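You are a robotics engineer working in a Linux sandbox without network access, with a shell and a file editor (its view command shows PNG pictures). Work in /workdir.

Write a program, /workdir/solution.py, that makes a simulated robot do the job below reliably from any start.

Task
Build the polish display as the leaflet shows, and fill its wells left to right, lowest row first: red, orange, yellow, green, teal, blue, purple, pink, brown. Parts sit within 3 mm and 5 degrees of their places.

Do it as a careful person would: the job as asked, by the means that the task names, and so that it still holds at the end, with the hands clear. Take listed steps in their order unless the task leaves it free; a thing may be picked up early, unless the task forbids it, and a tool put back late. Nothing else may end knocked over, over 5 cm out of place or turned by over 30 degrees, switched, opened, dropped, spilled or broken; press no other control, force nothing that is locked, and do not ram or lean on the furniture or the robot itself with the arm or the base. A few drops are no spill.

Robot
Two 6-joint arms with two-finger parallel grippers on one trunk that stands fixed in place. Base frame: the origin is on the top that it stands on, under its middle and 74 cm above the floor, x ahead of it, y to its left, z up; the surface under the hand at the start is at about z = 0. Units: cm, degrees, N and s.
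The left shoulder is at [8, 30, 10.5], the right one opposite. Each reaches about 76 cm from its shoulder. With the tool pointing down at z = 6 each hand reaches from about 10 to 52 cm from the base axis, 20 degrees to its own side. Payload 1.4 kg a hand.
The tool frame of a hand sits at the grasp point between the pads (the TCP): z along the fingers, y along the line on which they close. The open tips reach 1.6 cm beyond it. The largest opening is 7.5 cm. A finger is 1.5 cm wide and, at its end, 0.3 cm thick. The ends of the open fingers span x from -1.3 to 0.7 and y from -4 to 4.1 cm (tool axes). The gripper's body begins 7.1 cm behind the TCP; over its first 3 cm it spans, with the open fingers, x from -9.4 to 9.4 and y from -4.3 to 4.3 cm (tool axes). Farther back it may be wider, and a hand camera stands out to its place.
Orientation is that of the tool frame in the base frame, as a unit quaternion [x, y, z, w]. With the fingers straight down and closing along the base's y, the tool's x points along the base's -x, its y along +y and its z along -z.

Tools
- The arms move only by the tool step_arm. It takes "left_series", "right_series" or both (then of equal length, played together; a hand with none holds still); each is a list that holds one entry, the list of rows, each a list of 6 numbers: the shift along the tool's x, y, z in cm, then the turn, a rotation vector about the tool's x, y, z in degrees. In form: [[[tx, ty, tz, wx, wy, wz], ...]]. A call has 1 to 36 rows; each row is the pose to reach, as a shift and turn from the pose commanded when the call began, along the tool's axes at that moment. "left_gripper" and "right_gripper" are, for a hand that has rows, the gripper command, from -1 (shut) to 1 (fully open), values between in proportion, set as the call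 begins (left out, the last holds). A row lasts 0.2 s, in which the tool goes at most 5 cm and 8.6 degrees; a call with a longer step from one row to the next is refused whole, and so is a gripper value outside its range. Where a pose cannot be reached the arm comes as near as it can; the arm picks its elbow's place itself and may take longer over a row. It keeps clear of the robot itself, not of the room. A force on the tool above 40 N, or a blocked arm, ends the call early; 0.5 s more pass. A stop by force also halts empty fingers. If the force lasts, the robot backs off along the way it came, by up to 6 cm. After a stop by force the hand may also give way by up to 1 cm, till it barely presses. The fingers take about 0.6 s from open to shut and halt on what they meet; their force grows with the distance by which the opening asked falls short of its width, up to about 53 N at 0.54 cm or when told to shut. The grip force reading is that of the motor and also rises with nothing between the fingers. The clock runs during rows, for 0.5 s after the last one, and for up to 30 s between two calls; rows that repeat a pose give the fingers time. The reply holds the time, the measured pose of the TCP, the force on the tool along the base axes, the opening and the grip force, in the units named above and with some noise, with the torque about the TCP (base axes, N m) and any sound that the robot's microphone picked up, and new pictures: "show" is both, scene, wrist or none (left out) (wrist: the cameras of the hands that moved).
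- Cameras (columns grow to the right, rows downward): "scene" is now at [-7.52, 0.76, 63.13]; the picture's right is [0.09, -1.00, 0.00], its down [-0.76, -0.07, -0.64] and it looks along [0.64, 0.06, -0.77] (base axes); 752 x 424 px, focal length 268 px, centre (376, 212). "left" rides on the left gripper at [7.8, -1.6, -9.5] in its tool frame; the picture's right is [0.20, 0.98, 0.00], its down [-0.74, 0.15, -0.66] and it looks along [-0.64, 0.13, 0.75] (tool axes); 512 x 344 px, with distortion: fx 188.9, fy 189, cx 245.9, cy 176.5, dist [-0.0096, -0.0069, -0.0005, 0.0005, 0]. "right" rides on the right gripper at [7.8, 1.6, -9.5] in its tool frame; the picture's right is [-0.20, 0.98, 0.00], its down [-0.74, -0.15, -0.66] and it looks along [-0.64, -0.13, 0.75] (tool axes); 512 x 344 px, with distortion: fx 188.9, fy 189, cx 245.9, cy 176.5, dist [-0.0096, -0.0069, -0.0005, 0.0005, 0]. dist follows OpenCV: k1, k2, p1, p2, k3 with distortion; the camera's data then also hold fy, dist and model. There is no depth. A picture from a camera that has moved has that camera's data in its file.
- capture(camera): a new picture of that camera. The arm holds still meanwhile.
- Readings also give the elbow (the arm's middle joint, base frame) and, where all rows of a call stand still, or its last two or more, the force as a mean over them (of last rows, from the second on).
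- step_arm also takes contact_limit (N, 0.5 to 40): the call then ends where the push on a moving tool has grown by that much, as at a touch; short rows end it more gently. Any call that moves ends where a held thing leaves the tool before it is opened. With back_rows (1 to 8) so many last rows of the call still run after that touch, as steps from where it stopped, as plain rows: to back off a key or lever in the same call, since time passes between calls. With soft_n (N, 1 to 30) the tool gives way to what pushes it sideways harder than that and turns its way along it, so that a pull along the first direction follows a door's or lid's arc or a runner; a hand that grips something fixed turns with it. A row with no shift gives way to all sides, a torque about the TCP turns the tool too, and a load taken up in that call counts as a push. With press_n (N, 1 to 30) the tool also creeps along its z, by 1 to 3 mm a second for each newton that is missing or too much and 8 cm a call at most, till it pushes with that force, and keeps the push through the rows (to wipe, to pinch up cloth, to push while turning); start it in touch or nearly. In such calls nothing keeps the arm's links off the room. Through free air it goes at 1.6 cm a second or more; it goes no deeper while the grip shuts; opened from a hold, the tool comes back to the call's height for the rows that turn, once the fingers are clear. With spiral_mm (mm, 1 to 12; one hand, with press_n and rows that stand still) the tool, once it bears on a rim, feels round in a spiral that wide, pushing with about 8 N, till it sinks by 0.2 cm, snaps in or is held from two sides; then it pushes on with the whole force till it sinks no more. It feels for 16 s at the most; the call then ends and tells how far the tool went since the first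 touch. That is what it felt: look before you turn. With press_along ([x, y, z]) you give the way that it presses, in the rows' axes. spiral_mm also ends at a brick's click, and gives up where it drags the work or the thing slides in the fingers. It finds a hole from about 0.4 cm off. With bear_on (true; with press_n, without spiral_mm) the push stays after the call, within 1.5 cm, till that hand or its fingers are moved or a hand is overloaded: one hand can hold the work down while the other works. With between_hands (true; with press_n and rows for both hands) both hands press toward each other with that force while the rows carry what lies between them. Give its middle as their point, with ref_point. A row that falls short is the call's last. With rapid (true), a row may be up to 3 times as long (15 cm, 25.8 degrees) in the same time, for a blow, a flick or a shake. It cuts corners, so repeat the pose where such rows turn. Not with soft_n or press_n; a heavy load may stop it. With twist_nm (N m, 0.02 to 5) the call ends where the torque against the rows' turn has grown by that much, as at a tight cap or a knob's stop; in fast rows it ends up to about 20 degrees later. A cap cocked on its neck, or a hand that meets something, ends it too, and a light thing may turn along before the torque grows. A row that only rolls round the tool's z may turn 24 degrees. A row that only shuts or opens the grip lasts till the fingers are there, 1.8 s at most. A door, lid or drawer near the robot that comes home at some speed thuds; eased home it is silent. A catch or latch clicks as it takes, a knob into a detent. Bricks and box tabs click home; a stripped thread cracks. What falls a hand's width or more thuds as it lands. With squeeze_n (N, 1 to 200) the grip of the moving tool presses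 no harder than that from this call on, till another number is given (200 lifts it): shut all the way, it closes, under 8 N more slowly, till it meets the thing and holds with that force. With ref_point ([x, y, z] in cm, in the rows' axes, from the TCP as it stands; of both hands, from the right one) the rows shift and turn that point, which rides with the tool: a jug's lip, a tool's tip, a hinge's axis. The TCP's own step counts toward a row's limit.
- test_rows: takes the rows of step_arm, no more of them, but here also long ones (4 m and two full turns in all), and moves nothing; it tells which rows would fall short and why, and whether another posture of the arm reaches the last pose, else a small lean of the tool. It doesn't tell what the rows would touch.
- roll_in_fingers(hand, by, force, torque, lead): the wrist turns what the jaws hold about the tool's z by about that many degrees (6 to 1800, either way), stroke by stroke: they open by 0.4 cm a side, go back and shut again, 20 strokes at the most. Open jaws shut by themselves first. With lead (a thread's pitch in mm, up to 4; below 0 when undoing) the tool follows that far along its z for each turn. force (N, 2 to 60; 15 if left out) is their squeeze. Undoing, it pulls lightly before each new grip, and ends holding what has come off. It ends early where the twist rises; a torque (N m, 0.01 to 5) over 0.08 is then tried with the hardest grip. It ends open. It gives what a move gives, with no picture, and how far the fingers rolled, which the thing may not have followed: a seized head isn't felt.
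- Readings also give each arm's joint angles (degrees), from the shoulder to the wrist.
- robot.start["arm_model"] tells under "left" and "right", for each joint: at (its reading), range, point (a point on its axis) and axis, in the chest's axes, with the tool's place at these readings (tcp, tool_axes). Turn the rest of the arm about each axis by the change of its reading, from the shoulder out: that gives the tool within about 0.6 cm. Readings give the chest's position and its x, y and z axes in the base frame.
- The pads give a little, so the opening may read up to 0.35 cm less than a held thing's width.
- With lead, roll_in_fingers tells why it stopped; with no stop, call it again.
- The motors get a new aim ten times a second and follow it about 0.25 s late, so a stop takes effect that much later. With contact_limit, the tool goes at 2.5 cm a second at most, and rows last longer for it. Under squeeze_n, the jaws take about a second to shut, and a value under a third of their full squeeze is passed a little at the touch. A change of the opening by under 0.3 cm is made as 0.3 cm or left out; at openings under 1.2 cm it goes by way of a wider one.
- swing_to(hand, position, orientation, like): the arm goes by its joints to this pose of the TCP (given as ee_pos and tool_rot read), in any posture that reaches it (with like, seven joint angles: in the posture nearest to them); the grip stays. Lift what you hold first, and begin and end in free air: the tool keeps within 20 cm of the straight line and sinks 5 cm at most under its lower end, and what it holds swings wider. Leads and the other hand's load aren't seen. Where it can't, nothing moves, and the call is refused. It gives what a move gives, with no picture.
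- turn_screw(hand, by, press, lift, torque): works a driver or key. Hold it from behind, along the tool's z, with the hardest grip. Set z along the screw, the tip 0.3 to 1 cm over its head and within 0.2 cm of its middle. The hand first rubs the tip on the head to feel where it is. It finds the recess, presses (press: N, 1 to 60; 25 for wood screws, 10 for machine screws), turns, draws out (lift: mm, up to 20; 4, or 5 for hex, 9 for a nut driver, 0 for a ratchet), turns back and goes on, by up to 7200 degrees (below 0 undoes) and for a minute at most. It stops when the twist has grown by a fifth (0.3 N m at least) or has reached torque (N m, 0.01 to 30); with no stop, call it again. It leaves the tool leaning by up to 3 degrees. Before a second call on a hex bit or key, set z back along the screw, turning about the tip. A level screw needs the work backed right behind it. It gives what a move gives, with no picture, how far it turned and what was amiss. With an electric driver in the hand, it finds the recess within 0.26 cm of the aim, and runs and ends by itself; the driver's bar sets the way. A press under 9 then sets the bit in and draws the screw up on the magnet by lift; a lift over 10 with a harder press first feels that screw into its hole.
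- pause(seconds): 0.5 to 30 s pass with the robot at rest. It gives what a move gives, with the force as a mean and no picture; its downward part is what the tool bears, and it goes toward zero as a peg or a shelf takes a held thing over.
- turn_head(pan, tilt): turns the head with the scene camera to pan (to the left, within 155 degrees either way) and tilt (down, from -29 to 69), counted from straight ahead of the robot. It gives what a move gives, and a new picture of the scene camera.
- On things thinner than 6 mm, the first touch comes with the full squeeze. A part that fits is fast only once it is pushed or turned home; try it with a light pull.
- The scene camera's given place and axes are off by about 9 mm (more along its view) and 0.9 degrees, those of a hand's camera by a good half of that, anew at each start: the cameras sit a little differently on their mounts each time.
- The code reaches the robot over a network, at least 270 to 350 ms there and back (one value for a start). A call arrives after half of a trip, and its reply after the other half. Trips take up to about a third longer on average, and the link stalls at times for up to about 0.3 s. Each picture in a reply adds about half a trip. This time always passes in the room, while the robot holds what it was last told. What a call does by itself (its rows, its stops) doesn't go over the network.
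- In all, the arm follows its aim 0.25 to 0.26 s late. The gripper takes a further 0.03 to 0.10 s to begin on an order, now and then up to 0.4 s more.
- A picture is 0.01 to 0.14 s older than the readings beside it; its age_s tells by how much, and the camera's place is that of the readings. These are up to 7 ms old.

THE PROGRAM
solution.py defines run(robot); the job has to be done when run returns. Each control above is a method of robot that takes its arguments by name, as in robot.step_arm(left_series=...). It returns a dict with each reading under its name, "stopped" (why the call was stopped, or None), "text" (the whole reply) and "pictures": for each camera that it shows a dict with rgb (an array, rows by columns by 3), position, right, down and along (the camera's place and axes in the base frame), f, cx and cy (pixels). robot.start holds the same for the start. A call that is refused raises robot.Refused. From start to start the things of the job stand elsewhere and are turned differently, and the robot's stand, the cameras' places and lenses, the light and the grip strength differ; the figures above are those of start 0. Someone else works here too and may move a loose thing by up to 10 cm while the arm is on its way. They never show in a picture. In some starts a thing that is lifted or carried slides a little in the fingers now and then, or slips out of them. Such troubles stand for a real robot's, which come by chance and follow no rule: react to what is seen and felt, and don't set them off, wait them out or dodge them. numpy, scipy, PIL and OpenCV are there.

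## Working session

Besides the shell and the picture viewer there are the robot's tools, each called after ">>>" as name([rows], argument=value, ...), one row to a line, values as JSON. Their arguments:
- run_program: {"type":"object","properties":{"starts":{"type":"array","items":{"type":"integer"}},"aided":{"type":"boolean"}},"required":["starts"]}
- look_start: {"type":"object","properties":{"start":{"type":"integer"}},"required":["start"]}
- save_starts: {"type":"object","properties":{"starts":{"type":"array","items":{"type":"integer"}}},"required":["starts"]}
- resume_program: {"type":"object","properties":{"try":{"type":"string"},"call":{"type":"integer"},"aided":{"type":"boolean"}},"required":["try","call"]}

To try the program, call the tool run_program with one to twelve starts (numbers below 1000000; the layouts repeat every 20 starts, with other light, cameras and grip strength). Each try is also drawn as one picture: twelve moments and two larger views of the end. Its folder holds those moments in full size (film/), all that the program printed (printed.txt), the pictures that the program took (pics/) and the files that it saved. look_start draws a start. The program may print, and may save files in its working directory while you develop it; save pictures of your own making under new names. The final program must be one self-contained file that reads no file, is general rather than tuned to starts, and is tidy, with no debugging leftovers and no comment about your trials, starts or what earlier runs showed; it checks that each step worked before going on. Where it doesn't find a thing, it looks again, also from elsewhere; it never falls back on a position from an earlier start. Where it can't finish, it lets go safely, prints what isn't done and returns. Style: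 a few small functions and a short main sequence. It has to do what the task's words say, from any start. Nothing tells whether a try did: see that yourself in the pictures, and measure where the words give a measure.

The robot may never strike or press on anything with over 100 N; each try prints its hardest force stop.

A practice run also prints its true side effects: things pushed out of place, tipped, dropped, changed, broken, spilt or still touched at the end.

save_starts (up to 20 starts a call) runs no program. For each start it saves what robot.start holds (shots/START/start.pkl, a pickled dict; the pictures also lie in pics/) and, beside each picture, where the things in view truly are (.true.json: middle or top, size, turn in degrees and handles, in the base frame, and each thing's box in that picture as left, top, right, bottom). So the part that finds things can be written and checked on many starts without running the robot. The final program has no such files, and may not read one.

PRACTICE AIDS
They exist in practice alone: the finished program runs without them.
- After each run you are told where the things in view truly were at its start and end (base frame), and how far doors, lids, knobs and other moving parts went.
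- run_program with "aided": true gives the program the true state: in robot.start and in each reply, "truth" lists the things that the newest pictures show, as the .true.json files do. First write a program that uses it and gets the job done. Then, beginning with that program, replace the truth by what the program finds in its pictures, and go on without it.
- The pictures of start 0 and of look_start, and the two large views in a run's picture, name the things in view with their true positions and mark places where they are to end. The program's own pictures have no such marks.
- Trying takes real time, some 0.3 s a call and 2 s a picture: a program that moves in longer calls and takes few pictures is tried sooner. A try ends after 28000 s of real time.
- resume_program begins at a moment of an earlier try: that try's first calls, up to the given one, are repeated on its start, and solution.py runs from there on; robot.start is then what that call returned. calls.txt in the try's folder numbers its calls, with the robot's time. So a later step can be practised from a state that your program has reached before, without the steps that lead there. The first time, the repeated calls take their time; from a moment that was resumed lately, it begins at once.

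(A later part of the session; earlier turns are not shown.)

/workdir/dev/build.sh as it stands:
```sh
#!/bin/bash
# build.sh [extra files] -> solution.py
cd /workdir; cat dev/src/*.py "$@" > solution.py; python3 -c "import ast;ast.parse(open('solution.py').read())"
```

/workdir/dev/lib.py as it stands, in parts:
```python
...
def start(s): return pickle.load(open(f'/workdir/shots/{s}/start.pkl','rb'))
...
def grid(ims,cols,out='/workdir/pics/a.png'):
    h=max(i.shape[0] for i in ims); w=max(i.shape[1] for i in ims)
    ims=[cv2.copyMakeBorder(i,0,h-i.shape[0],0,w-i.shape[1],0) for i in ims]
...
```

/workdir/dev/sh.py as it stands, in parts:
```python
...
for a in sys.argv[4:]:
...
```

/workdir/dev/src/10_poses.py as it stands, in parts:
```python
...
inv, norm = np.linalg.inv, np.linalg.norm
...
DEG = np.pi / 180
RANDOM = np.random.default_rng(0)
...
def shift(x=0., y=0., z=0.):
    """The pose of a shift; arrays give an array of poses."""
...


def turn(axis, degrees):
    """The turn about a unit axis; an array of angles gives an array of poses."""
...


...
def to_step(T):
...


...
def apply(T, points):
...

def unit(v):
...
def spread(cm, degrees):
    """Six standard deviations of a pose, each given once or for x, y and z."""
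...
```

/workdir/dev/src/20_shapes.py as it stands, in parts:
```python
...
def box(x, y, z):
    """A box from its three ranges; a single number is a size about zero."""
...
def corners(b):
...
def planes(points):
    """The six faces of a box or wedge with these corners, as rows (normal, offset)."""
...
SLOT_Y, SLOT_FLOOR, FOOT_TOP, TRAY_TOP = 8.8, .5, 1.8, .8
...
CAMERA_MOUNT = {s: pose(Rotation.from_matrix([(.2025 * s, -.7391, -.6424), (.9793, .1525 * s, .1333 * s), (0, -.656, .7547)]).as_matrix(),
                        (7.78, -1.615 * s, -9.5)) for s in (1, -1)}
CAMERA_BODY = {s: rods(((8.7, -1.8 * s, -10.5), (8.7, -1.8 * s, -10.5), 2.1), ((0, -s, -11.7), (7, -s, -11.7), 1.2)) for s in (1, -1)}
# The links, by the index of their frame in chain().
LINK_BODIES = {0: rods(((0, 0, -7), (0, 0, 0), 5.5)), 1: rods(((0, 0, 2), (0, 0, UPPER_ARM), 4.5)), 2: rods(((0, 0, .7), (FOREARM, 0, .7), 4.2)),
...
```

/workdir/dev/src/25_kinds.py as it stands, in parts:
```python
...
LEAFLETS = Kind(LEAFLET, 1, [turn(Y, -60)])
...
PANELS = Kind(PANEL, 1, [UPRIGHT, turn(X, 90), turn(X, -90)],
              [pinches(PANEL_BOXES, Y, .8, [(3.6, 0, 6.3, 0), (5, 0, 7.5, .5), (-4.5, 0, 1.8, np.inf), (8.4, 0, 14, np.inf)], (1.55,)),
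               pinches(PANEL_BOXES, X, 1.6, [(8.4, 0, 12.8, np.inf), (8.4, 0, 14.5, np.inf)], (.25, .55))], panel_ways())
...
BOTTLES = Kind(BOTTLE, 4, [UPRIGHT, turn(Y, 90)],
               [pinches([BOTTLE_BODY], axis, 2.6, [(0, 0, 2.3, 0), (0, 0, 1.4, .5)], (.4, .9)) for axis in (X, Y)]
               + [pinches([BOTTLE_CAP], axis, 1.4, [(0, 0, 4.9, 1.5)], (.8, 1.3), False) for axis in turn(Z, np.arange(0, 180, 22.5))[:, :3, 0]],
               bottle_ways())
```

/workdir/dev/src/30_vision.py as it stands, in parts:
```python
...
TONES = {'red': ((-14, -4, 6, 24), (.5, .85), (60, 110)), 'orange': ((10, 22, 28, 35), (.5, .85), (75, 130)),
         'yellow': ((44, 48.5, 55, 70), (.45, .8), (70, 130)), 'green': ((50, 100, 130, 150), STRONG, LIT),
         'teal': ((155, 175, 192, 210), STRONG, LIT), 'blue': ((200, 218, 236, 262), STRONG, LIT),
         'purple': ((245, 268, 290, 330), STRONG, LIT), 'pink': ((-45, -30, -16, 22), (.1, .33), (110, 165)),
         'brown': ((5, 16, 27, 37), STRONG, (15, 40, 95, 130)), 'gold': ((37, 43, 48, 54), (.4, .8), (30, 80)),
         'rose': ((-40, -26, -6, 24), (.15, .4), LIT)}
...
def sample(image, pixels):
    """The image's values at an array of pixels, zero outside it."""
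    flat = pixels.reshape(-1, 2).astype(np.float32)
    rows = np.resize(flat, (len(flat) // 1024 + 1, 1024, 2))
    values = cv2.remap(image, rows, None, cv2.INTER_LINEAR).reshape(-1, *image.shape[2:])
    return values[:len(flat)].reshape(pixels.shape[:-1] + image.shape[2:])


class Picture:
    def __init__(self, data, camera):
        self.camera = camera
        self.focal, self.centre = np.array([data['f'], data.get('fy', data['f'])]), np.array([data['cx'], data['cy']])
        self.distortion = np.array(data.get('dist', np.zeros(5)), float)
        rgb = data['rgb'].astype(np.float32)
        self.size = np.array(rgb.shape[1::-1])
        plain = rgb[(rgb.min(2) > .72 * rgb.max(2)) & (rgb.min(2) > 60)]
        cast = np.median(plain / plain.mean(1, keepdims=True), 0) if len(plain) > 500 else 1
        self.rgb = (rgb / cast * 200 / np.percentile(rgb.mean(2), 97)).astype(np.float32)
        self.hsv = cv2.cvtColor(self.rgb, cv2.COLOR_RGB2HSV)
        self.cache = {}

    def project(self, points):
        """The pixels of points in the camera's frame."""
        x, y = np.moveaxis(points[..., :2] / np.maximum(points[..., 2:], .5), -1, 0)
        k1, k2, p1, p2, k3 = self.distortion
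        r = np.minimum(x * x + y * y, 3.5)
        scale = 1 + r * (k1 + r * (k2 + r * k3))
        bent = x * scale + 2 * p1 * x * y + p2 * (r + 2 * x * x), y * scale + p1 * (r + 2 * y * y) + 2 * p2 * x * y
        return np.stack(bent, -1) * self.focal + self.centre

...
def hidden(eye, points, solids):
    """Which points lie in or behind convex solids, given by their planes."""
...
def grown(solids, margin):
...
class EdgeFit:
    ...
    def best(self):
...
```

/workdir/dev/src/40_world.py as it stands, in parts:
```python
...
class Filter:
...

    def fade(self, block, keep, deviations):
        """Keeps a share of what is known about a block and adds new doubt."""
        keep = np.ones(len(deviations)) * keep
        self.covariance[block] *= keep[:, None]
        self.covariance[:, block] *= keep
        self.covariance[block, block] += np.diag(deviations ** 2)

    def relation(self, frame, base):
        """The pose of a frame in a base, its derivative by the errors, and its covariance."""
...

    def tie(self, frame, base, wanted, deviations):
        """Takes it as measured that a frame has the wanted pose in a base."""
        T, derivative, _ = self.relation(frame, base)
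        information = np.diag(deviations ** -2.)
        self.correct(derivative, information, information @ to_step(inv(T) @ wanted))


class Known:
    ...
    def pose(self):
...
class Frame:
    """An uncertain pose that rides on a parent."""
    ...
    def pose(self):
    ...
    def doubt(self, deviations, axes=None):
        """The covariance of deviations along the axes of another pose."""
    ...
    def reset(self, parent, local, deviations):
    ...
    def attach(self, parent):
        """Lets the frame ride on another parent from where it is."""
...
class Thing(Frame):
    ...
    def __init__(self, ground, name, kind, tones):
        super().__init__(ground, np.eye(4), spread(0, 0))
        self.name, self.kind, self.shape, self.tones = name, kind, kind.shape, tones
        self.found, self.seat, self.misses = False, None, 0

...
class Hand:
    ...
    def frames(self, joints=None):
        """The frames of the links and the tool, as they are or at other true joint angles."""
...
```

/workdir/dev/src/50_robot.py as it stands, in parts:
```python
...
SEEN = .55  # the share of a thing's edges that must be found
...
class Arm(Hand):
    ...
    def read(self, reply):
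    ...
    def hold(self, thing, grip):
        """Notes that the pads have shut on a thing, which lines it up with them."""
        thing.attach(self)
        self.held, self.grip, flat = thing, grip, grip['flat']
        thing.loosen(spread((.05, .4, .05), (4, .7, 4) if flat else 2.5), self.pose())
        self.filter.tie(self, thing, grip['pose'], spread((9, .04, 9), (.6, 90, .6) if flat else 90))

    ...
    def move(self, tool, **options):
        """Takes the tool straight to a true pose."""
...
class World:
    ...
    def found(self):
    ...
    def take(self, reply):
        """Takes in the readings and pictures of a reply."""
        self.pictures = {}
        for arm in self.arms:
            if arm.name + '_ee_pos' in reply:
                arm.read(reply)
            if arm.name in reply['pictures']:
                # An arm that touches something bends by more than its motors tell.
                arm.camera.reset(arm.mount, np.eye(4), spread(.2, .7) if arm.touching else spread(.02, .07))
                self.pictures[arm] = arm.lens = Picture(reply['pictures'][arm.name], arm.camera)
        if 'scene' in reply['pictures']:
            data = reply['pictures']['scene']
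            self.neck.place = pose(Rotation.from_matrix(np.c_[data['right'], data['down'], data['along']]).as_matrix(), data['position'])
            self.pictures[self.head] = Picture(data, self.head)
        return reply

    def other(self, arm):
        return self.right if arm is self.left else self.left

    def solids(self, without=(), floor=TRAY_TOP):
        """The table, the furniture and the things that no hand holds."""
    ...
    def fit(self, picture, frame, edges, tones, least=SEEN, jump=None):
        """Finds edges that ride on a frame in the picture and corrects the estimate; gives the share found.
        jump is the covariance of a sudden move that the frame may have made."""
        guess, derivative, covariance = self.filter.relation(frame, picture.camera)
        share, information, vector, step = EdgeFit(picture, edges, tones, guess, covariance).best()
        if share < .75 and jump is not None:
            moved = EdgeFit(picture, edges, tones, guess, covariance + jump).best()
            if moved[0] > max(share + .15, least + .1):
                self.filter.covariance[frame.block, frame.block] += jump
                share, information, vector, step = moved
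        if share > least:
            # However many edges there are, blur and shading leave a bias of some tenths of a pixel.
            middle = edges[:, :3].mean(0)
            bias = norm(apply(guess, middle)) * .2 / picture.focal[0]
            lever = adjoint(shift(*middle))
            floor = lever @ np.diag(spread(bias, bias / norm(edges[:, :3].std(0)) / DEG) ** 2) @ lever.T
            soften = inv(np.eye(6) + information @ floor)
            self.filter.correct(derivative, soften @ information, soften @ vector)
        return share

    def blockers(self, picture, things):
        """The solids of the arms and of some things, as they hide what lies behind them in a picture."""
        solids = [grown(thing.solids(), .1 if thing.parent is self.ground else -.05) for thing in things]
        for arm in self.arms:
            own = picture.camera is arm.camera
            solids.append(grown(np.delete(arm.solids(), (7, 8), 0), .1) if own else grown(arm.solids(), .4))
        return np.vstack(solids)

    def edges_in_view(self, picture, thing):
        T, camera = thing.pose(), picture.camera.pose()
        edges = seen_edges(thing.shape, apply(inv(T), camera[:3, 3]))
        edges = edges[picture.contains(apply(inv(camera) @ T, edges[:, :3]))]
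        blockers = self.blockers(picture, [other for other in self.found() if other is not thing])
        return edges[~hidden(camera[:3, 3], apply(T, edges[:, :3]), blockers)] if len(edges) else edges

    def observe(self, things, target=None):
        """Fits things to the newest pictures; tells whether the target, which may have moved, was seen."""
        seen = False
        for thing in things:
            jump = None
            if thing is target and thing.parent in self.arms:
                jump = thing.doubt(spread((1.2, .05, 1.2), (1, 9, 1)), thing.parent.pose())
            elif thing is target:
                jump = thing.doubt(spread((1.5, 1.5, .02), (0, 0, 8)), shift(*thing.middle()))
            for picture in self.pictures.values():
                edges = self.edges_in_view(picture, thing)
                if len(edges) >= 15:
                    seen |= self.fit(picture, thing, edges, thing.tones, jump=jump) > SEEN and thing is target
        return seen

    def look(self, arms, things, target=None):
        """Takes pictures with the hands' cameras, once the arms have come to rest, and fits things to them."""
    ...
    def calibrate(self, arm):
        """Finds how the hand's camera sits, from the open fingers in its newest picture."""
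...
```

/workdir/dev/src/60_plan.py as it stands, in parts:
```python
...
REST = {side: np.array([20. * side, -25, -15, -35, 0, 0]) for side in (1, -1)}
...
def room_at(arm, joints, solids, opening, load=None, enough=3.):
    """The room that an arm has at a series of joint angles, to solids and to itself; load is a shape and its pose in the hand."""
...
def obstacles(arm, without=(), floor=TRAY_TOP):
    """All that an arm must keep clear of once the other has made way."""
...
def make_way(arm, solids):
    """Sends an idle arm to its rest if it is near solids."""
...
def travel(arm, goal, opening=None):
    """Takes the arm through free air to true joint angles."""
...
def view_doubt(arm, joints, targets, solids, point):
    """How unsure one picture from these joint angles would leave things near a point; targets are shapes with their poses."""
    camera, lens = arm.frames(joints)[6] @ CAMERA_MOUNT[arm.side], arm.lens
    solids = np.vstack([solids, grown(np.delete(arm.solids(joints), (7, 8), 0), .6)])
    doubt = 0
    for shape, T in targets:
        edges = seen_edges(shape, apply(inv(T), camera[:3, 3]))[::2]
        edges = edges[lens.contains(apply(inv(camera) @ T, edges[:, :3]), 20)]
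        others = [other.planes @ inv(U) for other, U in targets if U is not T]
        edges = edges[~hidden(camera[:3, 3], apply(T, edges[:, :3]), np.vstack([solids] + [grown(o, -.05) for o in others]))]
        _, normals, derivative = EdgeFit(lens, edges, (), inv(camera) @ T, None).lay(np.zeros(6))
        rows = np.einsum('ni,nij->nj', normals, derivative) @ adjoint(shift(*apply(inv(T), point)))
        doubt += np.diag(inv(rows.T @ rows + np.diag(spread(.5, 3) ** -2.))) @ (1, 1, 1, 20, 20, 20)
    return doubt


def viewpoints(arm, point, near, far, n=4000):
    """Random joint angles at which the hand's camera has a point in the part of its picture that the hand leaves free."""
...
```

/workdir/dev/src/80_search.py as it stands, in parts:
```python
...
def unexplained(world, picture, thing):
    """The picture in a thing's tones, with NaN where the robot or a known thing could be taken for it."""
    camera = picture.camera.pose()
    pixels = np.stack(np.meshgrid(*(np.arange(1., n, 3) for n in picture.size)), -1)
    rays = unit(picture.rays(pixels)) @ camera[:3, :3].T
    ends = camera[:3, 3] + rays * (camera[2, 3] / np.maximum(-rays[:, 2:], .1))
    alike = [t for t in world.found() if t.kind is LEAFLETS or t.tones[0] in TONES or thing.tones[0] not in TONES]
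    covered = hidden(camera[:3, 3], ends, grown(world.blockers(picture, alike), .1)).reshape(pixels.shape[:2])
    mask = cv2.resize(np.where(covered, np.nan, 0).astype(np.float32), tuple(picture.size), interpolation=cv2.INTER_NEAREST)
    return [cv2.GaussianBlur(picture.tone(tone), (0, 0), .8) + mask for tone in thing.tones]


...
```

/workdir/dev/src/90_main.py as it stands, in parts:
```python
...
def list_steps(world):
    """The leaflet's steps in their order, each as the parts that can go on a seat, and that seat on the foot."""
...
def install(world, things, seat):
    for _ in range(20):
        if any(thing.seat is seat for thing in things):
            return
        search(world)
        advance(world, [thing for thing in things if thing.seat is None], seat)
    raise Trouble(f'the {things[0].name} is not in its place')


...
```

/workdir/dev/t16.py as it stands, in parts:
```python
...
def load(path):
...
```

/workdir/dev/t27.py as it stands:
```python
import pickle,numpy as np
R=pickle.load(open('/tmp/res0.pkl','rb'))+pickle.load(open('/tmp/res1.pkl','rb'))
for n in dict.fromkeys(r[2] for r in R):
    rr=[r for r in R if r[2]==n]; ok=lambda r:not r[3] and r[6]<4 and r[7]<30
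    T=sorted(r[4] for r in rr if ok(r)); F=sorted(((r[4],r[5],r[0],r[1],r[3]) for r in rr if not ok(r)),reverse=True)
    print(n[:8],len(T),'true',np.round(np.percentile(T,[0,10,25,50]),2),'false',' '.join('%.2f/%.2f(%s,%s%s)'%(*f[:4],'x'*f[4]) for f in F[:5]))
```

```bash
cd /workdir && python3 - <<'EOF'
p='/workdir/dev/src/80_search.py'; s=open(p).read()
s=s.replace("""    covered = hidden(camera[:3, 3], ends, grown(world.blockers(picture, alike), .1)).reshape(pixels.shape[:2])
""","""    solids = grown(world.blockers(picture, alike), .1)
    covered = [hidden(camera[:3, 3], row, solids) for row in ends.reshape(len(pixels), -1, 3)]
""")
open(p,'w').write(s)
EOF
export OMP_NUM_THREADS=1 OPENBLAS_NUM_THREADS=1; time (/usr/bin/time -f %MkB python3 dev/t26.py 0 & python3 dev/t26.py 1; wait); python3 dev/t27.py
```

```text
leaflet 28 true [0.38 0.41 0.51 0.58] false 
foot 28 true [0.38 0.75 0.8  0.85] false 
side pan 1 true [0.53 0.53 0.53 0.53] false 0.59/0.64(2,3) 0.52/0.58(2,2) 0.52/0.68(2,2) 0.51/0.59(2,3) 0.48/0.40(0,4)
shelf 76 true [0.57 0.74 0.79 0.86] false 0.59/0.98(2,4) 0.59/0.98(2,4) 0.54/0.98(2,4) 0.44/0.82(17,Nonex) 0.40/0.97(11,None)
rail 14 true [0.45 0.56 0.61 0.81] false 0.91/0.85(2,3) 0.85/0.96(4,None) 0.84/0.36(2,4) 0.77/0.89(6,None) 0.73/0.51(18,None)
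header 26 true [0.21 0.22 0.27 0.34] false 0.86/0.97(4,None) 0.38/0.73(8,Nonex) 0.38/0.32(2,2x) 0.35/0.00(6,None) 0.31/0.00(16,Nonex)
red bott 23 true [0.44 0.48 0.5  0.54] false 0.75/0.84(2,4) 0.52/0.51(13,None) 0.48/0.36(6,None) 0.38/0.45(15,None) 0.09/0.23(13,Nonex)
orange b 25 true [0.48 0.7  0.72 0.76] false 0.69/0.38(2,2) 0.54/0.43(5,None) 0.40/0.82(12,None) 0.25/0.28(2,2x) 0.21/0.72(6,Nonex)
yellow b 24 true [0.55 0.57 0.62 0.7 ] false 0.79/0.80(2,4) 0.52/0.47(11,None) 0.46/0.48(4,None) 0.39/0.54(9,None) 0.32/0.52(0,4x)
green bo 20 true [0.64 0.7  0.71 0.76] false 0.81/0.83(6,None) 0.77/0.85(2,4) 0.72/0.76(12,None) 0.66/0.63(4,None) 0.60/0.68(17,None)
teal bot 26 true [0.62 0.7  0.74 0.76] false 0.26/0.27(2,2x) 0.00/0.00(19,Nonex) 0.00/0.00(18,Nonex) 0.00/0.00(17,Nonex) 0.00/0.00(16,Nonex)
blue bot 15 true [0.47 0.54 0.55 0.61] false 0.74/0.71(2,4) 0.65/0.73(19,None) 0.59/0.60(5,None) 0.59/0.59(10,None) 0.57/0.73(6,None)
purple b 18 true [0.41 0.48 0.51 0.66] false 0.68/0.59(17,None) 0.67/0.40(13,None) 0.64/0.48(18,None) 0.57/0.41(1,2) 0.53/0.52(1,4)
pink bot 27 true [0.44 0.54 0.57 0.59] false 0.57/0.40(2,4) 0.34/0.54(8,Nonex) 0.33/0.75(19,Nonex) 0.30/0.50(2,3x) 0.21/0.00(16,Nonex)
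brown bo 25 true [0.25 0.56 0.64 0.72] false 0.38/0.53(3,3x) 0.38/0.16(0,4x) 0.37/0.36(8,Nonex) 0.36/0.60(17,Nonex) 0.36/0.69(0,3x)bash: /usr/bin/time: No such file or directory

real	4m56.202s
user	4m48.168s
sys	0m10.030s
```

```bash
cd /workdir && python3 - <<'EOF'
import pickle
R=pickle.load(open('/tmp/res0.pkl','rb'))+pickle.load(open('/tmp/res1.pkl','rb'))
for n in dict.fromkeys(r[2] for r in R):
    print(n[:8],' '.join('%s,%s:%.2f d%.0f t%.0f;'%(r[0],r[1] or '',r[4],r[6],r[7]) for r in R if r[2]==n and not r[3] and r[4]>.35 and (r[6]>4 or r[7]>30)))
EOF
python3 - <<'EOF'
exec(open('/workdir/dev/lib.py').read())
grid([cv2.resize(cv2.imread(f'/workdir/pics/det_{n}.jpg'),None,fx=.62,fy=.62,interpolation=cv2.INTER_AREA) for n in ('2_2','2_4','1_2','3_2')],2)
EOF
```

```text
leaflet 
foot 
side pan 0,2:0.38 d76 t0; 0,2:0.36 d41 t0; 0,4:0.48 d15 t0; 1,3:0.37 d11 t90; 2,2:0.52 d33 t0; 2,2:0.52 d29 t0; 2,4:0.38 d30 t90; 3,3:0.39 d9 t0; 3,3:0.36 d10 t90; 6,:0.36 d11 t90; 8,:0.39 d11 t90; 10,:0.44 d68 t0; 10,:0.38 d71 t0; 12,:0.43 d50 t0; 12,:0.39 d49 t0; 14,:0.47 d55 t0; 16,:0.41 d10 t90; 18,:0.35 d66 t90; 0,3:0.37 d51 t0; 1,2:0.47 d48 t0; 1,2:0.36 d10 t90; 1,4:0.35 d18 t90; 1,4:0.35 d22 t90; 2,3:0.59 d6 t0; 2,3:0.51 d33 t0; 3,2:0.36 d12 t90; 3,4:0.41 d21 t90; 5,:0.39 d52 t0; 5,:0.39 d52 t0; 7,:0.40 d55 t0; 7,:0.35 d56 t0; 9,:0.35 d57 t0; 9,:0.46 d55 t0; 11,:0.35 d64 t90; 15,:0.38 d77 t0; 17,:0.36 d72 t90;
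shelf 2,4:0.59 d4 t0; 2,4:0.59 d4 t0; 2,4:0.54 d6 t0; 11,:0.40 d5 t0;
rail 2,4:0.84 d6 t0; 4,:0.85 d2 t180; 6,:0.77 d1 t180; 8,:0.72 d2 t180; 14,:0.35 d8 t0; 16,:0.61 d2 t180; 18,:0.73 d1 t180; 2,3:0.91 d5 t180; 7,:0.42 d10 t180; 9,:0.45 d72 t90; 13,:0.50 d3 t180; 19,:0.59 d1 t180;
header 4,:0.86 d2 t180; 6,:0.35 d3 t90;
red bott 2,4:0.75 d4 t0; 6,:0.48 d3 t90; 13,:0.52 d4 t0; 15,:0.38 d3 t90;
orange b 2,2:0.69 d3 t90; 12,:0.40 d4 t92; 5,:0.54 d3 t90;
yellow b 2,4:0.79 d5 t0; 4,:0.46 d2 t90; 9,:0.39 d3 t90; 11,:0.52 d2 t90;
green bo 2,2:0.54 d3 t90; 2,4:0.77 d4 t0; 4,:0.66 d3 t90; 6,:0.81 d2 t90; 12,:0.72 d3 t90; 9,:0.59 d3 t90; 17,:0.60 d4 t90;
teal bot 
blue bot 0,2:0.55 d4 t90; 0,4:0.43 d2 t90; 2,4:0.74 d4 t0; 3,3:0.53 d3 t90; 4,:0.47 d4 t90; 6,:0.57 d4 t90; 10,:0.59 d3 t90; 0,3:0.46 d5 t90; 3,2:0.55 d4 t90; 5,:0.59 d5 t90; 11,:0.52 d3 t90; 13,:0.49 d4 t0; 19,:0.65 d3 t90;
purple b 2,2:0.45 d4 t90; 2,4:0.48 d3 t90; 18,:0.64 d3 t91; 1,2:0.57 d6 t90; 1,4:0.53 d4 t90; 2,3:0.52 d5 t90; 13,:0.67 d6 t90; 17,:0.68 d5 t90;
pink bot 2,4:0.57 d6 t90;
brown bo 2,2:0.35 d44 t90;
```

View /workdir/pics/a.png

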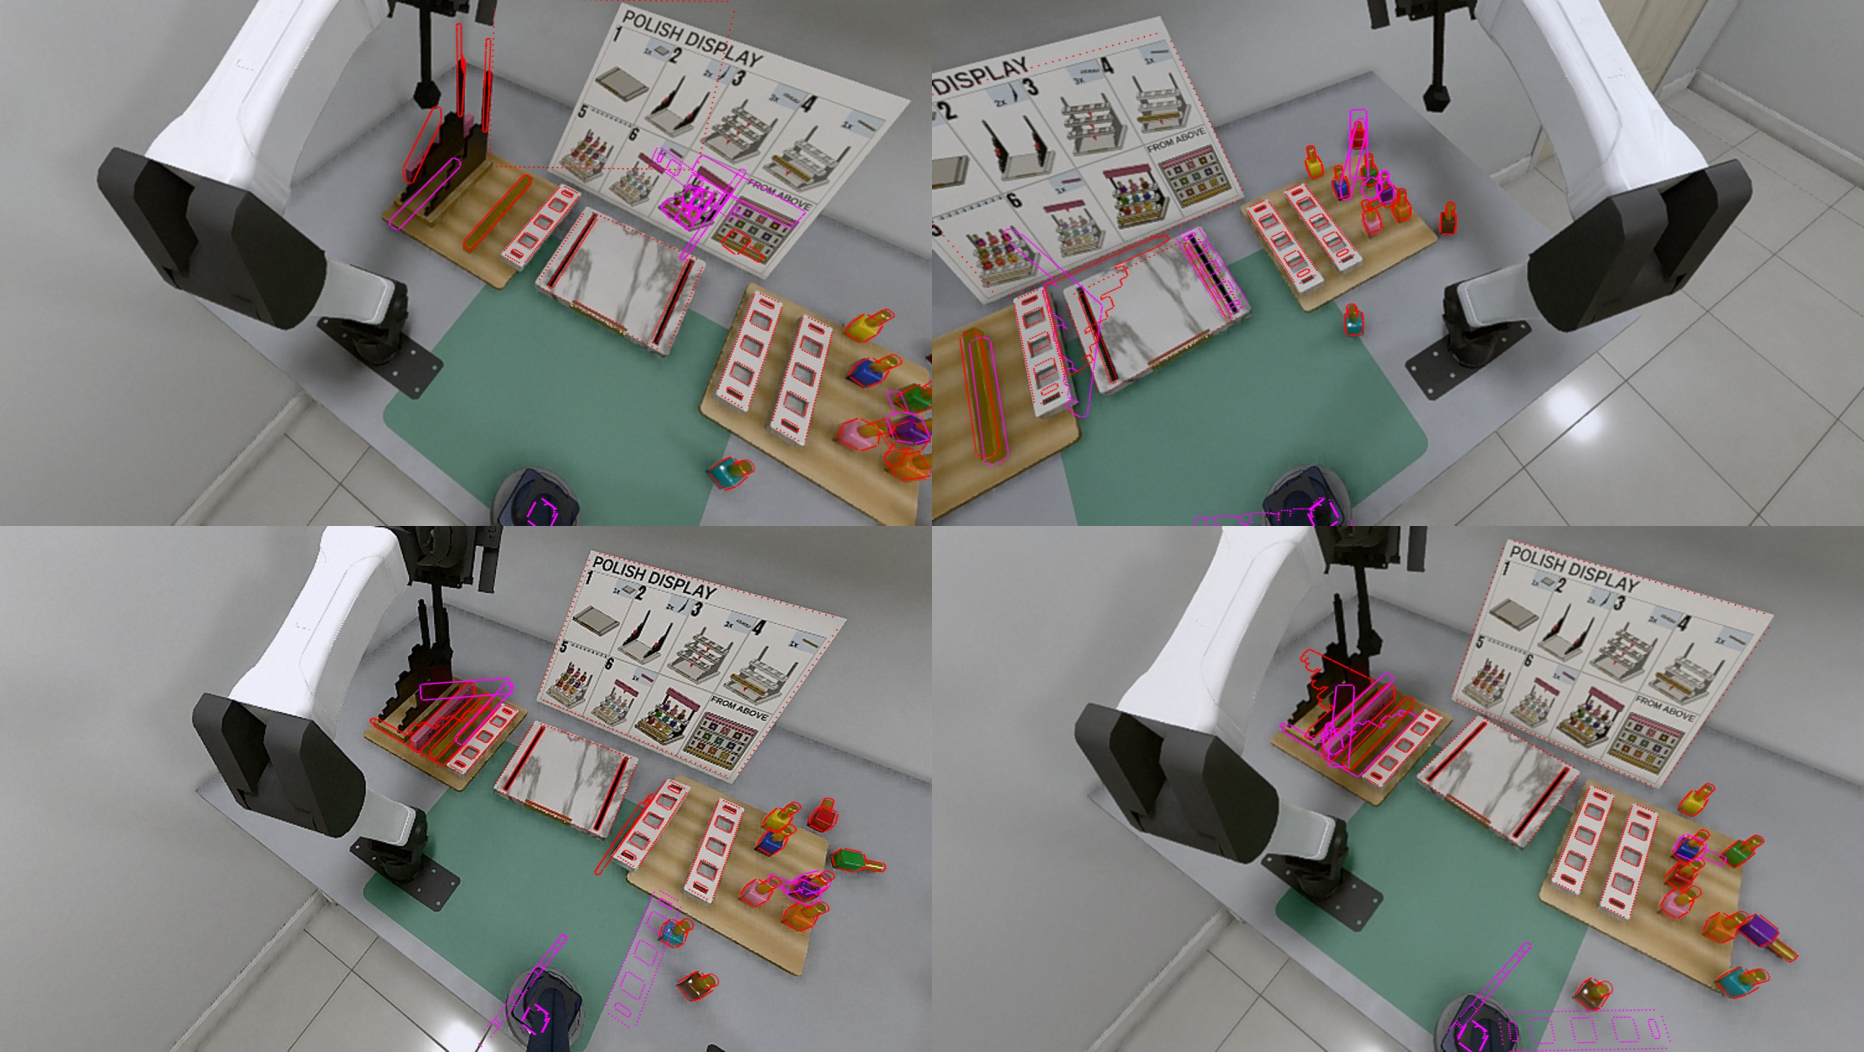

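```bash
cd /workdir
python3 - <<'EOF'
p='/workdir/dev/src/40_world.py'; s=open(p).read()
s=s.replace('''    def tie(self, frame, base, wanted, deviations):
        """Takes it as measured that a frame has the wanted pose in a base."""
        T, derivative, _ = self.relation(frame, base)
        information = np.diag(deviations ** -2.)
''','''    def tie(self, frame, base, wanted, covariance):
        """Takes it as measured that a frame has the wanted pose in a base."""
        T, derivative, _ = self.relation(frame, base)
        information = inv(covariance)
''')
s=s.replace('''    def fade(self, block,''','''    def truncate(self, count):
        """Forgets all but the first blocks."""
        del self.blocks[count:]
        size = self.blocks[-1][1].stop
        self.covariance = self.covariance[:size, :size]

    def fade(self, block,''')
s=s.replace("self.found, self.seat, self.misses = False, None, 0","self.found, self.seat, self.misses, self.handled, self.hint = False, None, 0, False, None")
open(p,'w').write(s)
p='/workdir/dev/src/50_robot.py'; s=open(p).read()
s=s.replace("self.filter.tie(self, thing, grip['pose'], spread((9, .04, 9), (.6, 90, .6) if flat else 90))","self.filter.tie(self, thing, grip['pose'], np.diag(spread((9, .04, 9), (.6, 90, .6) if flat else 90) ** 2))")
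s=s.replace("self.held, self.grip, flat = thing, grip, grip['flat']","self.held, self.grip, flat, thing.handled = thing, grip, grip['flat'], True")
a=s.index("        self.pictures = {}"); b=s.index("    def other(self")
s=s[:a]+'''        self.pictures = {}
        for arm in self.arms:
            if arm.name + '_ee_pos' in reply:
                arm.read(reply)
        for arm in self.arms:
            if arm.name in reply['pictures']:
                # An arm that touches something bends by more than its motors tell.
                arm.camera.reset(arm.mount, np.eye(4), spread(.2, .7) if arm.touching else spread(.02, .07))
                own = grown(np.delete(arm.solids(), CAMERA_SOLIDS, 0), .1)
                solids = np.vstack([own, grown(self.other(arm).solids(), .4)])
                self.pictures[arm] = arm.lens = Picture(reply['pictures'][arm.name], arm.camera, solids)
        if 'scene' in reply['pictures']:
            data = reply['pictures']['scene']
            self.neck.place = pose(Rotation.from_matrix(np.c_[data['right'], data['down'], data['along']]).as_matrix(), data['position'])
            self.pictures[self.head] = Picture(data, self.head, grown(np.vstack([arm.solids() for arm in self.arms]), 1))
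        return reply

'''+s[b:]
a=s.index("    def blockers(self"); b=s.index("    def edges_in_view")
s=s[:a]+s[b:]
s=s.replace("        blockers = self.blockers(picture, [other for other in self.found() if other is not thing])\n","        others = [grown(other.solids(), .1 if other.parent is self.ground else -.05) for other in self.found() if other is not thing]\n")
s=s.replace("apply(T, edges[:, :3]), blockers)]","apply(T, edges[:, :3]), np.vstack(others + [picture.robot()]))]")
open(p,'w').write(s)
p='/workdir/dev/src/30_vision.py'; s=open(p).read()
s=s.replace('''    def __init__(self, data, camera):
        self.camera = camera
''','''    def __init__(self, data, camera, robot):
        self.camera, self.solids = camera, robot @ camera.pose()
''')
s=s.replace('''    def project(self, points):''','''    def robot(self):
        """The solids of the arms as they stood for this picture."""
        return self.solids @ inv(self.camera.pose())

    def project(self, points):''')
open(p,'w').write(s)
p='/workdir/dev/src/60_plan.py'; s=open(p).read()
s=s.replace("(7, 8), 0)","CAMERA_SOLIDS, 0)"); open(p,'w').write(s)
p='/workdir/dev/src/20_shapes.py'; s=open(p).read()
s=s.replace("# The links, by the index","CAMERA_SOLIDS = (7, 8)  # their places among all solids of an arm\n# The links, by the index"); open(p,'w').write(s)
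EOF
cat > dev/src/80_search.py <<'EOF'
# ---------------------------------------------------------------- finding the parts

TABLE = box((2, 66), (-62, 76), 0)
# Where a side panel or a bottle that is not found yet may stand.
UNCHARTED = {PANELS: box((24, 60), (-70, 80), (0, 21)), BOTTLES: box((17, 60), (-70, 80), (0, 6))}


class Evidence:
    """A picture in the tones of a thing, with NaN where the robot or a known thing could be taken for it."""

    def __init__(self, world, picture, thing):
        self.picture, camera = picture, picture.camera.pose()
        self.eye, self.to_camera = camera[:3, 3], inv(camera)
        pixels = np.stack(np.meshgrid(*(np.arange(1., n, 4) for n in picture.size)), -1)
        rays = unit(picture.rays(pixels)) @ camera[:3, :3].T
        ends = self.eye + rays * (self.eye[2] / np.maximum(-rays[:, 2:], .1))
        alike = [t for t in world.found() if t.kind is LEAFLETS or t.tones[0] in TONES or thing.tones[0] not in TONES]
        solids = np.vstack([grown(t.solids(), .2) for t in alike] + [picture.robot(), world.furniture[:1]])
        covered = np.concatenate([hidden(self.eye, part, solids) for part in np.array_split(ends, 10)]).reshape(pixels.shape[:2])
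        mask = cv2.resize(np.where(covered, np.nan, 0), tuple(picture.size), interpolation=cv2.INTER_NEAREST).astype(np.float32)
        mask[[0, -1]] = mask[:, [0, -1]] = np.nan
        self.images = [cv2.GaussianBlur(np.maximum(picture.tone(tone), .3), (0, 0), .8) + mask for tone in thing.tones]
        self.near_tone = cv2.dilate(np.nan_to_num(self.images[0]), np.ones((7, 7))) - (.85 if thing.tones[0] == 'white' else .6)

    def has_tone(self, points):
        return sample(self.near_tone, self.picture.project(apply(self.to_camera, points))) > 0

    def contrast(self, poses, edges, reach):
        """For each pose of a shape, how clearly its tones end at its edges, from -1 to 1, and the share of them in view."""
        place, face1, face2, radius, tone, is_rim = edges[:, :3], edges[:, 6:9], edges[:, 9:12], edges[:, 12:13], edges[:, 13], edges[:, 14:]
        eyes = np.einsum('nji,nj->ni', poses[:, :3, :3], self.eye - poses[:, :3, 3])
        facing1, facing2 = (eyes @ face.T - (place * face).sum(1) for face in (face1, face2))
        shows = np.where(is_rim.T, facing1 > 0, facing1 * facing2 < 0)
        out = np.where(is_rim, face2, .75 * (face1 + face2))
        inner, outer = (self.picture.project(apply(self.to_camera @ poses, place + (radius + s * reach) * out)) for s in (-1, 1))
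        steps = np.choose(tone.astype(int), [sample(image, inner) - sample(image, outer) for image in self.images])
        total = shows.sum(1) + 1
        return (np.tanh(4 * np.nan_to_num(steps)) * shows).sum(1) / total, (shows & ~np.isnan(steps)).sum(1) / total


def likeliest_pose(views, thing):
    """The pose on the table at which a thing matches the evidence best."""
    kind, edges = thing.kind, thing.shape.edges
    rests = np.array(kind.rests if thing.handled or kind is BOTTLES else kind.rests[:1])
    yaw, top = (180, TRAY_TOP) if kind.loose else (25, 0)

    def poses(guesses):
        return shift(*guesses.T[:3]) @ turn(Z, guesses[:, 3]) @ rests[guesses[:, 4].astype(int)]

    def scores(guesses, reach, count):
        some, places = edges[RANDOM.permutation(len(edges))[:count]], poses(guesses)
        clear, in_view = np.sum([view.contrast(places, some, reach) for view in views], axis=0)
        return clear / (in_view + 1) - .02 * (guesses[:, 2] - top / 2) ** 2 - .02 * (guesses[:, 4] >= 1)

    batches = []
    for _ in range(20 * len(rests) if kind.loose else 8):
        guesses = RANDOM.uniform((*TABLE[:2, 0], 0, -yaw, 0), (*TABLE[:2, 1], top, yaw, len(rests)), (20000, 5))
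        cores = apply(poses(guesses), thing.shape.balls[:, :3].mean(0, keepdims=True))[:, 0]
        votes = np.sum([view.has_tone(cores) for view in views], axis=0)
        guesses = guesses[votes >= max(1, (votes.max() + 1) // 2)]
        if len(guesses):
            batches.append(guesses[np.argsort(-scores(guesses, .7, 40))[:10 if kind.loose else 30]])
    if not batches:
        return None
    guesses = np.vstack(batches)
    scatter = np.linspace(0, 1.5, 30)[:, None] * (1, 1, .5, 2 / norm(np.ptp(thing.shape.bounds[:2], axis=1)) / DEG, 0)
    for keep, reach, count in ((len(guesses), 0, 200), (120, .7, 70), (50, .6, 120), (20, .5, 200), (8, .4, 300), (4, .4, 400)):
        tries = guesses[:keep, None] + RANDOM.normal(size=(30, 5))[:30 if reach else 1] * scatter[:30 if reach else 1] * reach
        score = scores(tries.reshape(-1, 5), reach or .7, count).reshape(len(tries), -1)
        order = np.argsort(-score.max(1))
        guesses = tries[order, score.argmax(1)[order]]
    return poses(guesses)[0]


def detect(world, pictures, thing):
    """Looks for a thing all over some pictures. One picture vouches for a white thing; others need two from different sides."""
    views = [Evidence(world, picture, thing) for picture in pictures]
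    T = likeliest_pose(views, thing)
    if T is None:
        return
    middle, witnesses = apply(T, thing.shape.middle), []
    for view in views:
        clear, in_view = np.ravel(view.contrast(T[None], thing.shape.edges, .4))
        thing.log.append((clear, in_view))
        if clear > .3:
            witnesses.append(view)
    if not witnesses:
        return
    thing.hint, rays = middle, unit(middle - [view.eye for view in witnesses])
    if thing.tones[0] == 'white' or (rays @ rays.T).min() < np.cos(20 * DEG):
        camera = witnesses[-1].picture.camera
        thing.reset(camera, inv(camera.pose()) @ T, spread(.6, 4))
        thing.attach(world.ground)
        loose = thing.kind.loose
        lying = thing.doubt(spread((9, 9, .45 if loose else .05), (3 * loose + .2, 3 * loose + .2, 90)), shift(*middle))
        world.filter.tie(thing, world.ground, shift(z=TRAY_TOP / 2 * loose - apply(T, thing.shape.balls[:, :3])[:, 2].min()) @ T, lying)
        thing.found = max(world.fit(view.picture, thing, world.edges_in_view(view.picture, thing), thing.tones) for view in witnesses[::-1]) > .45


def peer(world, spot, pictures):
    """Takes a picture of a spot with a hand's camera, from above and from a new side."""
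    arms = [arm for arm in world.arms[::1 if spot[1] > 0 else -1] if not arm.held]
    uncharted = [planes(corners(zone)) for kind, zone in UNCHARTED.items() if any(t.kind is kind and not t.found and not t.handled for t in world.things)]
    earlier = unit(spot - [picture.camera.pose()[:3, 3] for picture in pictures])
    for arm in arms:
        joints = viewpoints(arm, spot, 20, 42)
        joints = joints[room_at(arm, joints, np.vstack([obstacles(arm), *([zone] for zone in uncharted)]), arm.opening) > 2.9]
        if len(joints):
            rays = unit(spot - (arm.frames(joints)[6] @ CAMERA_MOUNT[arm.side])[:, :3, 3])
            goal = joints[(np.maximum((rays @ earlier.T).max(1), .75) + .4 * rays[:, 2] + norm(joints - REST[arm.side], axis=1) / 1500).argmin()]
            make_way(world.other(arm), arm.solids(goal))
            count = len(world.furniture)
            world.furniture += uncharted
            try:
                travel(arm, goal)
            finally:
                del world.furniture[count:]
            world.look([arm], world.things)
            return world.pictures[arm]
    return None


def search(world, wanted):
    """Looks for all missing things from more and more places, until the wanted ones are found."""
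    pictures, count = [], len(world.filter.blocks)
    for attempt in range(16):
        missing = [thing for thing in world.things if not thing.found]
        if not any(thing in missing for thing in wanted):
            break
        if attempt < 2 or not world.foot.found or attempt % 5 == 4:
            for arm in world.arms:
                if not arm.held and attempt == 0:
                    travel(arm, REST[arm.side])
            world.take(world.robot.turn_head(pan=(20, -15, 0)[attempt % 3], tilt=55))
            world.observe(world.found())
            picture = world.pictures[world.head]
        else:
            thing = next(thing for thing in np.roll(missing, attempt) if thing in wanted)
            spot = thing.hint if thing.hint is not None and attempt % 5 != 1 else RANDOM.uniform((15, -45, 2), (50, 60, 2))
            picture = peer(world, spot, pictures)
        if picture:
            picture.camera = Frame(picture.camera, np.eye(4), spread(0, 0))
            picture.camera.attach(world.ground)
            pictures.append(picture)
            for thing in missing:
                thing.log = []
                detect(world, pictures[-6:], thing)
    world.filter.truncate(count)


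def survey(world):
    """Learns how the hands' cameras sit, lifts the hands out of the way and finds the parts."""
    for arm in world.arms:
        world.calibrate(arm)
    for arm in world.arms:
        arm.move(shift(0, -2 * arm.side, 6) @ arm.pose() @ turn(Y, -20))
    search(world, world.things)
EOF
sed -i 's/        search(world)$/        search(world, things)/' dev/src/90_main.py
python3 - <<'EOF'
p='/workdir/dev/src/30_vision.py'; s=open(p).read()
s=s.replace('''    """The image's values at an array of pixels, zero outside it."""''','''    """The image's values at an array of pixels; outside it, those at its border."""''')
s=s.replace("cv2.remap(image, rows, None, cv2.INTER_LINEAR)","cv2.remap(image, rows, None, cv2.INTER_LINEAR, borderMode=cv2.BORDER_REPLICATE)")
open(p,'w').write(s)
p='/workdir/dev/src/50_robot.py'; s=open(p).read()
s=s.replace("""        guess, derivative, covariance = self.filter.relation(frame, picture.camera)
""","""        if len(edges) < 15:
            return 0
        guess, derivative, covariance = self.filter.relation(frame, picture.camera)
""")
s=s.replace("""                edges = self.edges_in_view(picture, thing)
                if len(edges) >= 15:
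                    seen |= self.fit(picture, thing, edges, thing.tones, jump=jump) > SEEN and thing is target
""","""                seen |= self.fit(picture, thing, self.edges_in_view(picture, thing), thing.tones, jump=jump) > SEEN and thing is target
""")
open(p,'w').write(s)
EOF
cat > dev/x_dbg.py <<'EOF'
# ---- dev only: logging, overlays, recording
import pickle, time
np.set_printoptions(precision=2,suppress=True,linewidth=170)
class Rec:
    """records all replies, so that they can be played again offline"""
    def __init__(s,robot): s.robot=robot; s.start=robot.start; s.Refused=robot.Refused; s.n=0; s.log=[('start',{},robot.start)]; s.truth=robot.start.get('truth') or []; s.last=robot.start
    def __getattr__(s,name):
        def call(**k):
            r=getattr(s.robot,name)(**k); s.n+=1; s.last=r
            if r.get('truth'): s.truth=r['truth']
            if r['stopped']: say('STOP',r['stopped'][:90])
            s.log.append((name,k,{a:b for a,b in r.items()} if KEEP else None)); return r
        return call
KEEP=False; W=[None]; LOGF=open('log.txt','w'); T0=time.time()
def say(*a,loud=False):
    t='[%d] '%(W[0].robot.n if W[0] else 0)+' '.join(map(str,a)); LOGF.write(t+'\n'); LOGF.flush()
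    if loud: print(t)
def tru(thing):
    key={'side panel':'panel'}.get(thing.name,thing.name.split()[0]+(' gel' if thing.kind is BOTTLES else ''))
    c=[t for t in W[0].robot.truth if key in t['name']]
    if not c: return '-'
    m=thing.middle(); t=min(c,key=lambda t:norm(m-t['centre']))
    return 'T%s y%d t%d d%s t%d'%(t['centre'],t['yaw'],t['tilt'],(m-t['centre']).round(2),np.degrees(np.arccos(np.clip(thing.pose()[2,2],-1,1))))
def st(T): return str((to_step(T)/spread(1,1)).round(2))
_fit=World.fit
def _dfit(self,picture,frame,edges,tones,least=SEEN,jump=None):
    share=_fit(self,picture,frame,edges,tones,least,jump)
    if len(edges)>=15: picture.__dict__.setdefault('marks',[]).append((getattr(frame,'name','?'),share,picture.project(apply(inv(picture.camera.pose())@frame.pose(),edges[:,:3]))))
    return share
World.fit=_dfit
def draw(p,name,flip,k=2):
    im=cv2.resize((255*(np.clip(p.rgb[...,::-1],0,255)/255.)**.75).astype(np.uint8),None,fx=k,fy=k,interpolation=cv2.INTER_CUBIC)
    for _,share,b in getattr(p,'marks',[]):
        for q in b: cv2.circle(im,tuple(int(round(v*16)) for v in np.clip((q+.5)*k-.5,-9e3,9e3)),10,(0,0,255) if share>SEEN else (255,0,255),-1,cv2.LINE_AA,4)
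    if flip: im=cv2.rotate(im,cv2.ROTATE_180)
    cv2.putText(im,name,(5,22),0,.7,(0,200,0),2); cv2.imwrite('d'+name+'.jpg',im,[1,88])
def dump(w):
    for key,p in w.pictures.items():
        draw(p,'%03d_%s'%(w.robot.n,getattr(key,'name','scene')),key is not w.head)
        say('  see',getattr(key,'name','scene'),' '.join('%s %.2f'%(m[0].split()[0][:4],m[1]) for m in getattr(p,'marks',[])))
_obs=World.observe
def _dobs(self,things,target=None):
    r=_obs(self,things,target); dump(self)
    if target: say('   target',target.name,r,tru(target))
    return r
World.observe=_dobs
_wi=World.__init__
def _dwi(self,robot): _wi(self,Rec(robot)); W[0]=self
World.__init__=_dwi
_det=detect
def detect(world,pictures,thing):
    t0=time.time(); _det(world,pictures,thing)
    say('  detect',thing.name,'FOUND '+tru(thing) if thing.found else 'hint %s'%thing.hint,' '.join('%.2f/%.2f'%v for v in getattr(thing,'log',[])),'%.1fs'%(time.time()-t0))
    if thing.found:
        for key,p in world.pictures.items(): draw(p,'%03d_%s'%(world.robot.n,getattr(key,'name','scene')),key is not world.head)
def save(): pickle.dump(W[0].robot.log,open('rec.pkl','wb'))
EOF
cat > dev/x_survey.py <<'EOF'
KEEP=True
def run(robot):
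    w=World(robot); list_steps(w)
    try: survey(w)
    finally: save()
    print(w.robot.n,'calls; missing',[t.name for t in w.things if not t.found],'%ds'%(time.time()-T0))
    for t in w.found(): say(t.name,tru(t))
EOF
dev/build.sh dev/x_dbg.py dev/x_survey.py
```

```text
(no output)
```

>>> run_program(starts=[2], aided=true)

```text
start 2: the program ran to its end; ended at 160 s after 20 calls; force stops 0; side effects: none; picture: runs/020_start2/film.png
truly, at the start (base frame, cm): marble display foot middle [38.4, 5.7, 0.9], turned -88.0 degrees; stepped side panel middle [37.3, 44.0, 11.0], turned -90.0 degrees; stepped side panel middle [37.3, 38.6, 11.0], turned -90.0 degrees; white display shelf middle [39.4, 21.3, 1.6], turned 179.0 degrees; square red gel bottle middle [54.9, -40.5, 1.3], turned 143.0 degrees; square orange gel bottle middle [32.1, -35.4, 4.0], turned -90.0 degrees; square yellow gel bottle middle [50.0, -27.7, 4.0], turned -92.0 degrees; white display shelf middle [37.3, -15.0, 1.6], turned 0.0 degrees; square green gel bottle middle [42.5, -35.4, 4.0], turned -90.0 degrees; square teal gel bottle middle [18.1, -17.2, 3.2], turned -27.0 degrees; square blue gel bottle middle [42.5, -29.2, 4.0], turned -90.0 degrees; white display shelf middle [37.3, -22.2, 1.6], turned 0.0 degrees; square purple gel bottle middle [37.3, -35.4, 4.0], turned -90.0 degrees; square pink gel bottle middle [32.1, -29.2, 4.0], turned -90.0 degrees; square brown gel bottle middle [25.8, -41.0, 3.2], turned 58.0 degrees; gold front rail middle [37.3, 29.0, 1.7], turned 0.0 degrees
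truly, at the end (base frame, cm): marble display foot middle [38.4, 5.7, 0.9], turned -88.0 degrees; stepped side panel middle [37.3, 44.0, 11.0], turned -90.0 degrees; stepped side panel middle [37.3, 38.6, 11.0], turned -90.0 degrees; white display shelf middle [39.4, 21.3, 1.6], turned 179.0 degrees; square red gel bottle middle [54.9, -40.5, 1.3], turned 143.0 degrees; square orange gel bottle middle [32.1, -35.4, 4.0], turned -90.0 degrees; square yellow gel bottle middle [50.0, -27.7, 4.0], turned -92.0 degrees; white display shelf middle [37.3, -15.0, 1.6], turned 0.0 degrees; square green gel bottle middle [42.5, -35.4, 4.0], turned -90.0 degrees; square teal gel bottle middle [18.1, -17.2, 3.2], turned -27.0 degrees; square blue gel bottle middle [42.5, -29.2, 4.0], turned -90.0 degrees; white display shelf middle [37.3, -22.2, 1.6], turned 0.0 degrees; square purple gel bottle middle [37.3, -35.4, 4.0], turned -90.0 degrees; square pink gel bottle middle [32.1, -29.2, 4.0], turned -90.0 degrees; square brown gel bottle middle [25.8, -41.0, 3.2], turned 58.0 degrees; gold front rail middle [37.3, 29.0, 1.7], turned 0.0 degrees
20 calls; missing ['leaflet', 'foot', 'side panel', 'side panel', 'shelf', 'shelf', 'shelf', 'rail', 'red bottle', 'orange bottle', 'yellow bottle', 'green bottle', 'teal bottle', 'blue bottle', 'purple bottle', 'pink bottle', 'brown bottle', 'header'] 164s
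```

```bash
cd /workdir && head -22 runs/020_start2/log.txt; python3 dev/sh.py 020 1 .6 d005
```

```text
[5]   see scene 
[5]   detect leaflet hint None  0.1s
[5]   detect foot hint None  0.1s
[5]   detect side panel hint None  0.2s
[5]   detect side panel hint None  0.2s
[5]   detect shelf hint None  0.2s
[5]   detect shelf hint None  0.2s
[5]   detect shelf hint None  0.2s
[5]   detect rail hint None  0.2s
[5]   detect red bottle hint None  0.3s
[5]   detect orange bottle hint None  0.3s
[5]   detect yellow bottle hint None  0.3s
[5]   detect green bottle hint None  0.3s
[5]   detect teal bottle hint None  0.3s
[5]   detect blue bottle hint None  0.3s
[5]   detect purple bottle hint None  0.3s
[5]   detect pink bottle hint None  0.3s
[5]   detect brown bottle hint None  0.3s
[5]   detect header hint None  0.2s
[6]   see scene 
[6]   detect leaflet hint None  0.1s
[6]   detect foot hint None  0.1s
```

```bash
cd /workdir && sed -i 's/ + \[picture.robot(), world.furniture\[:1\]\])/ + [picture.robot()])/' dev/src/80_search.py && dev/build.sh dev/x_dbg.py dev/x_survey.py
```

```text
(no output)
```

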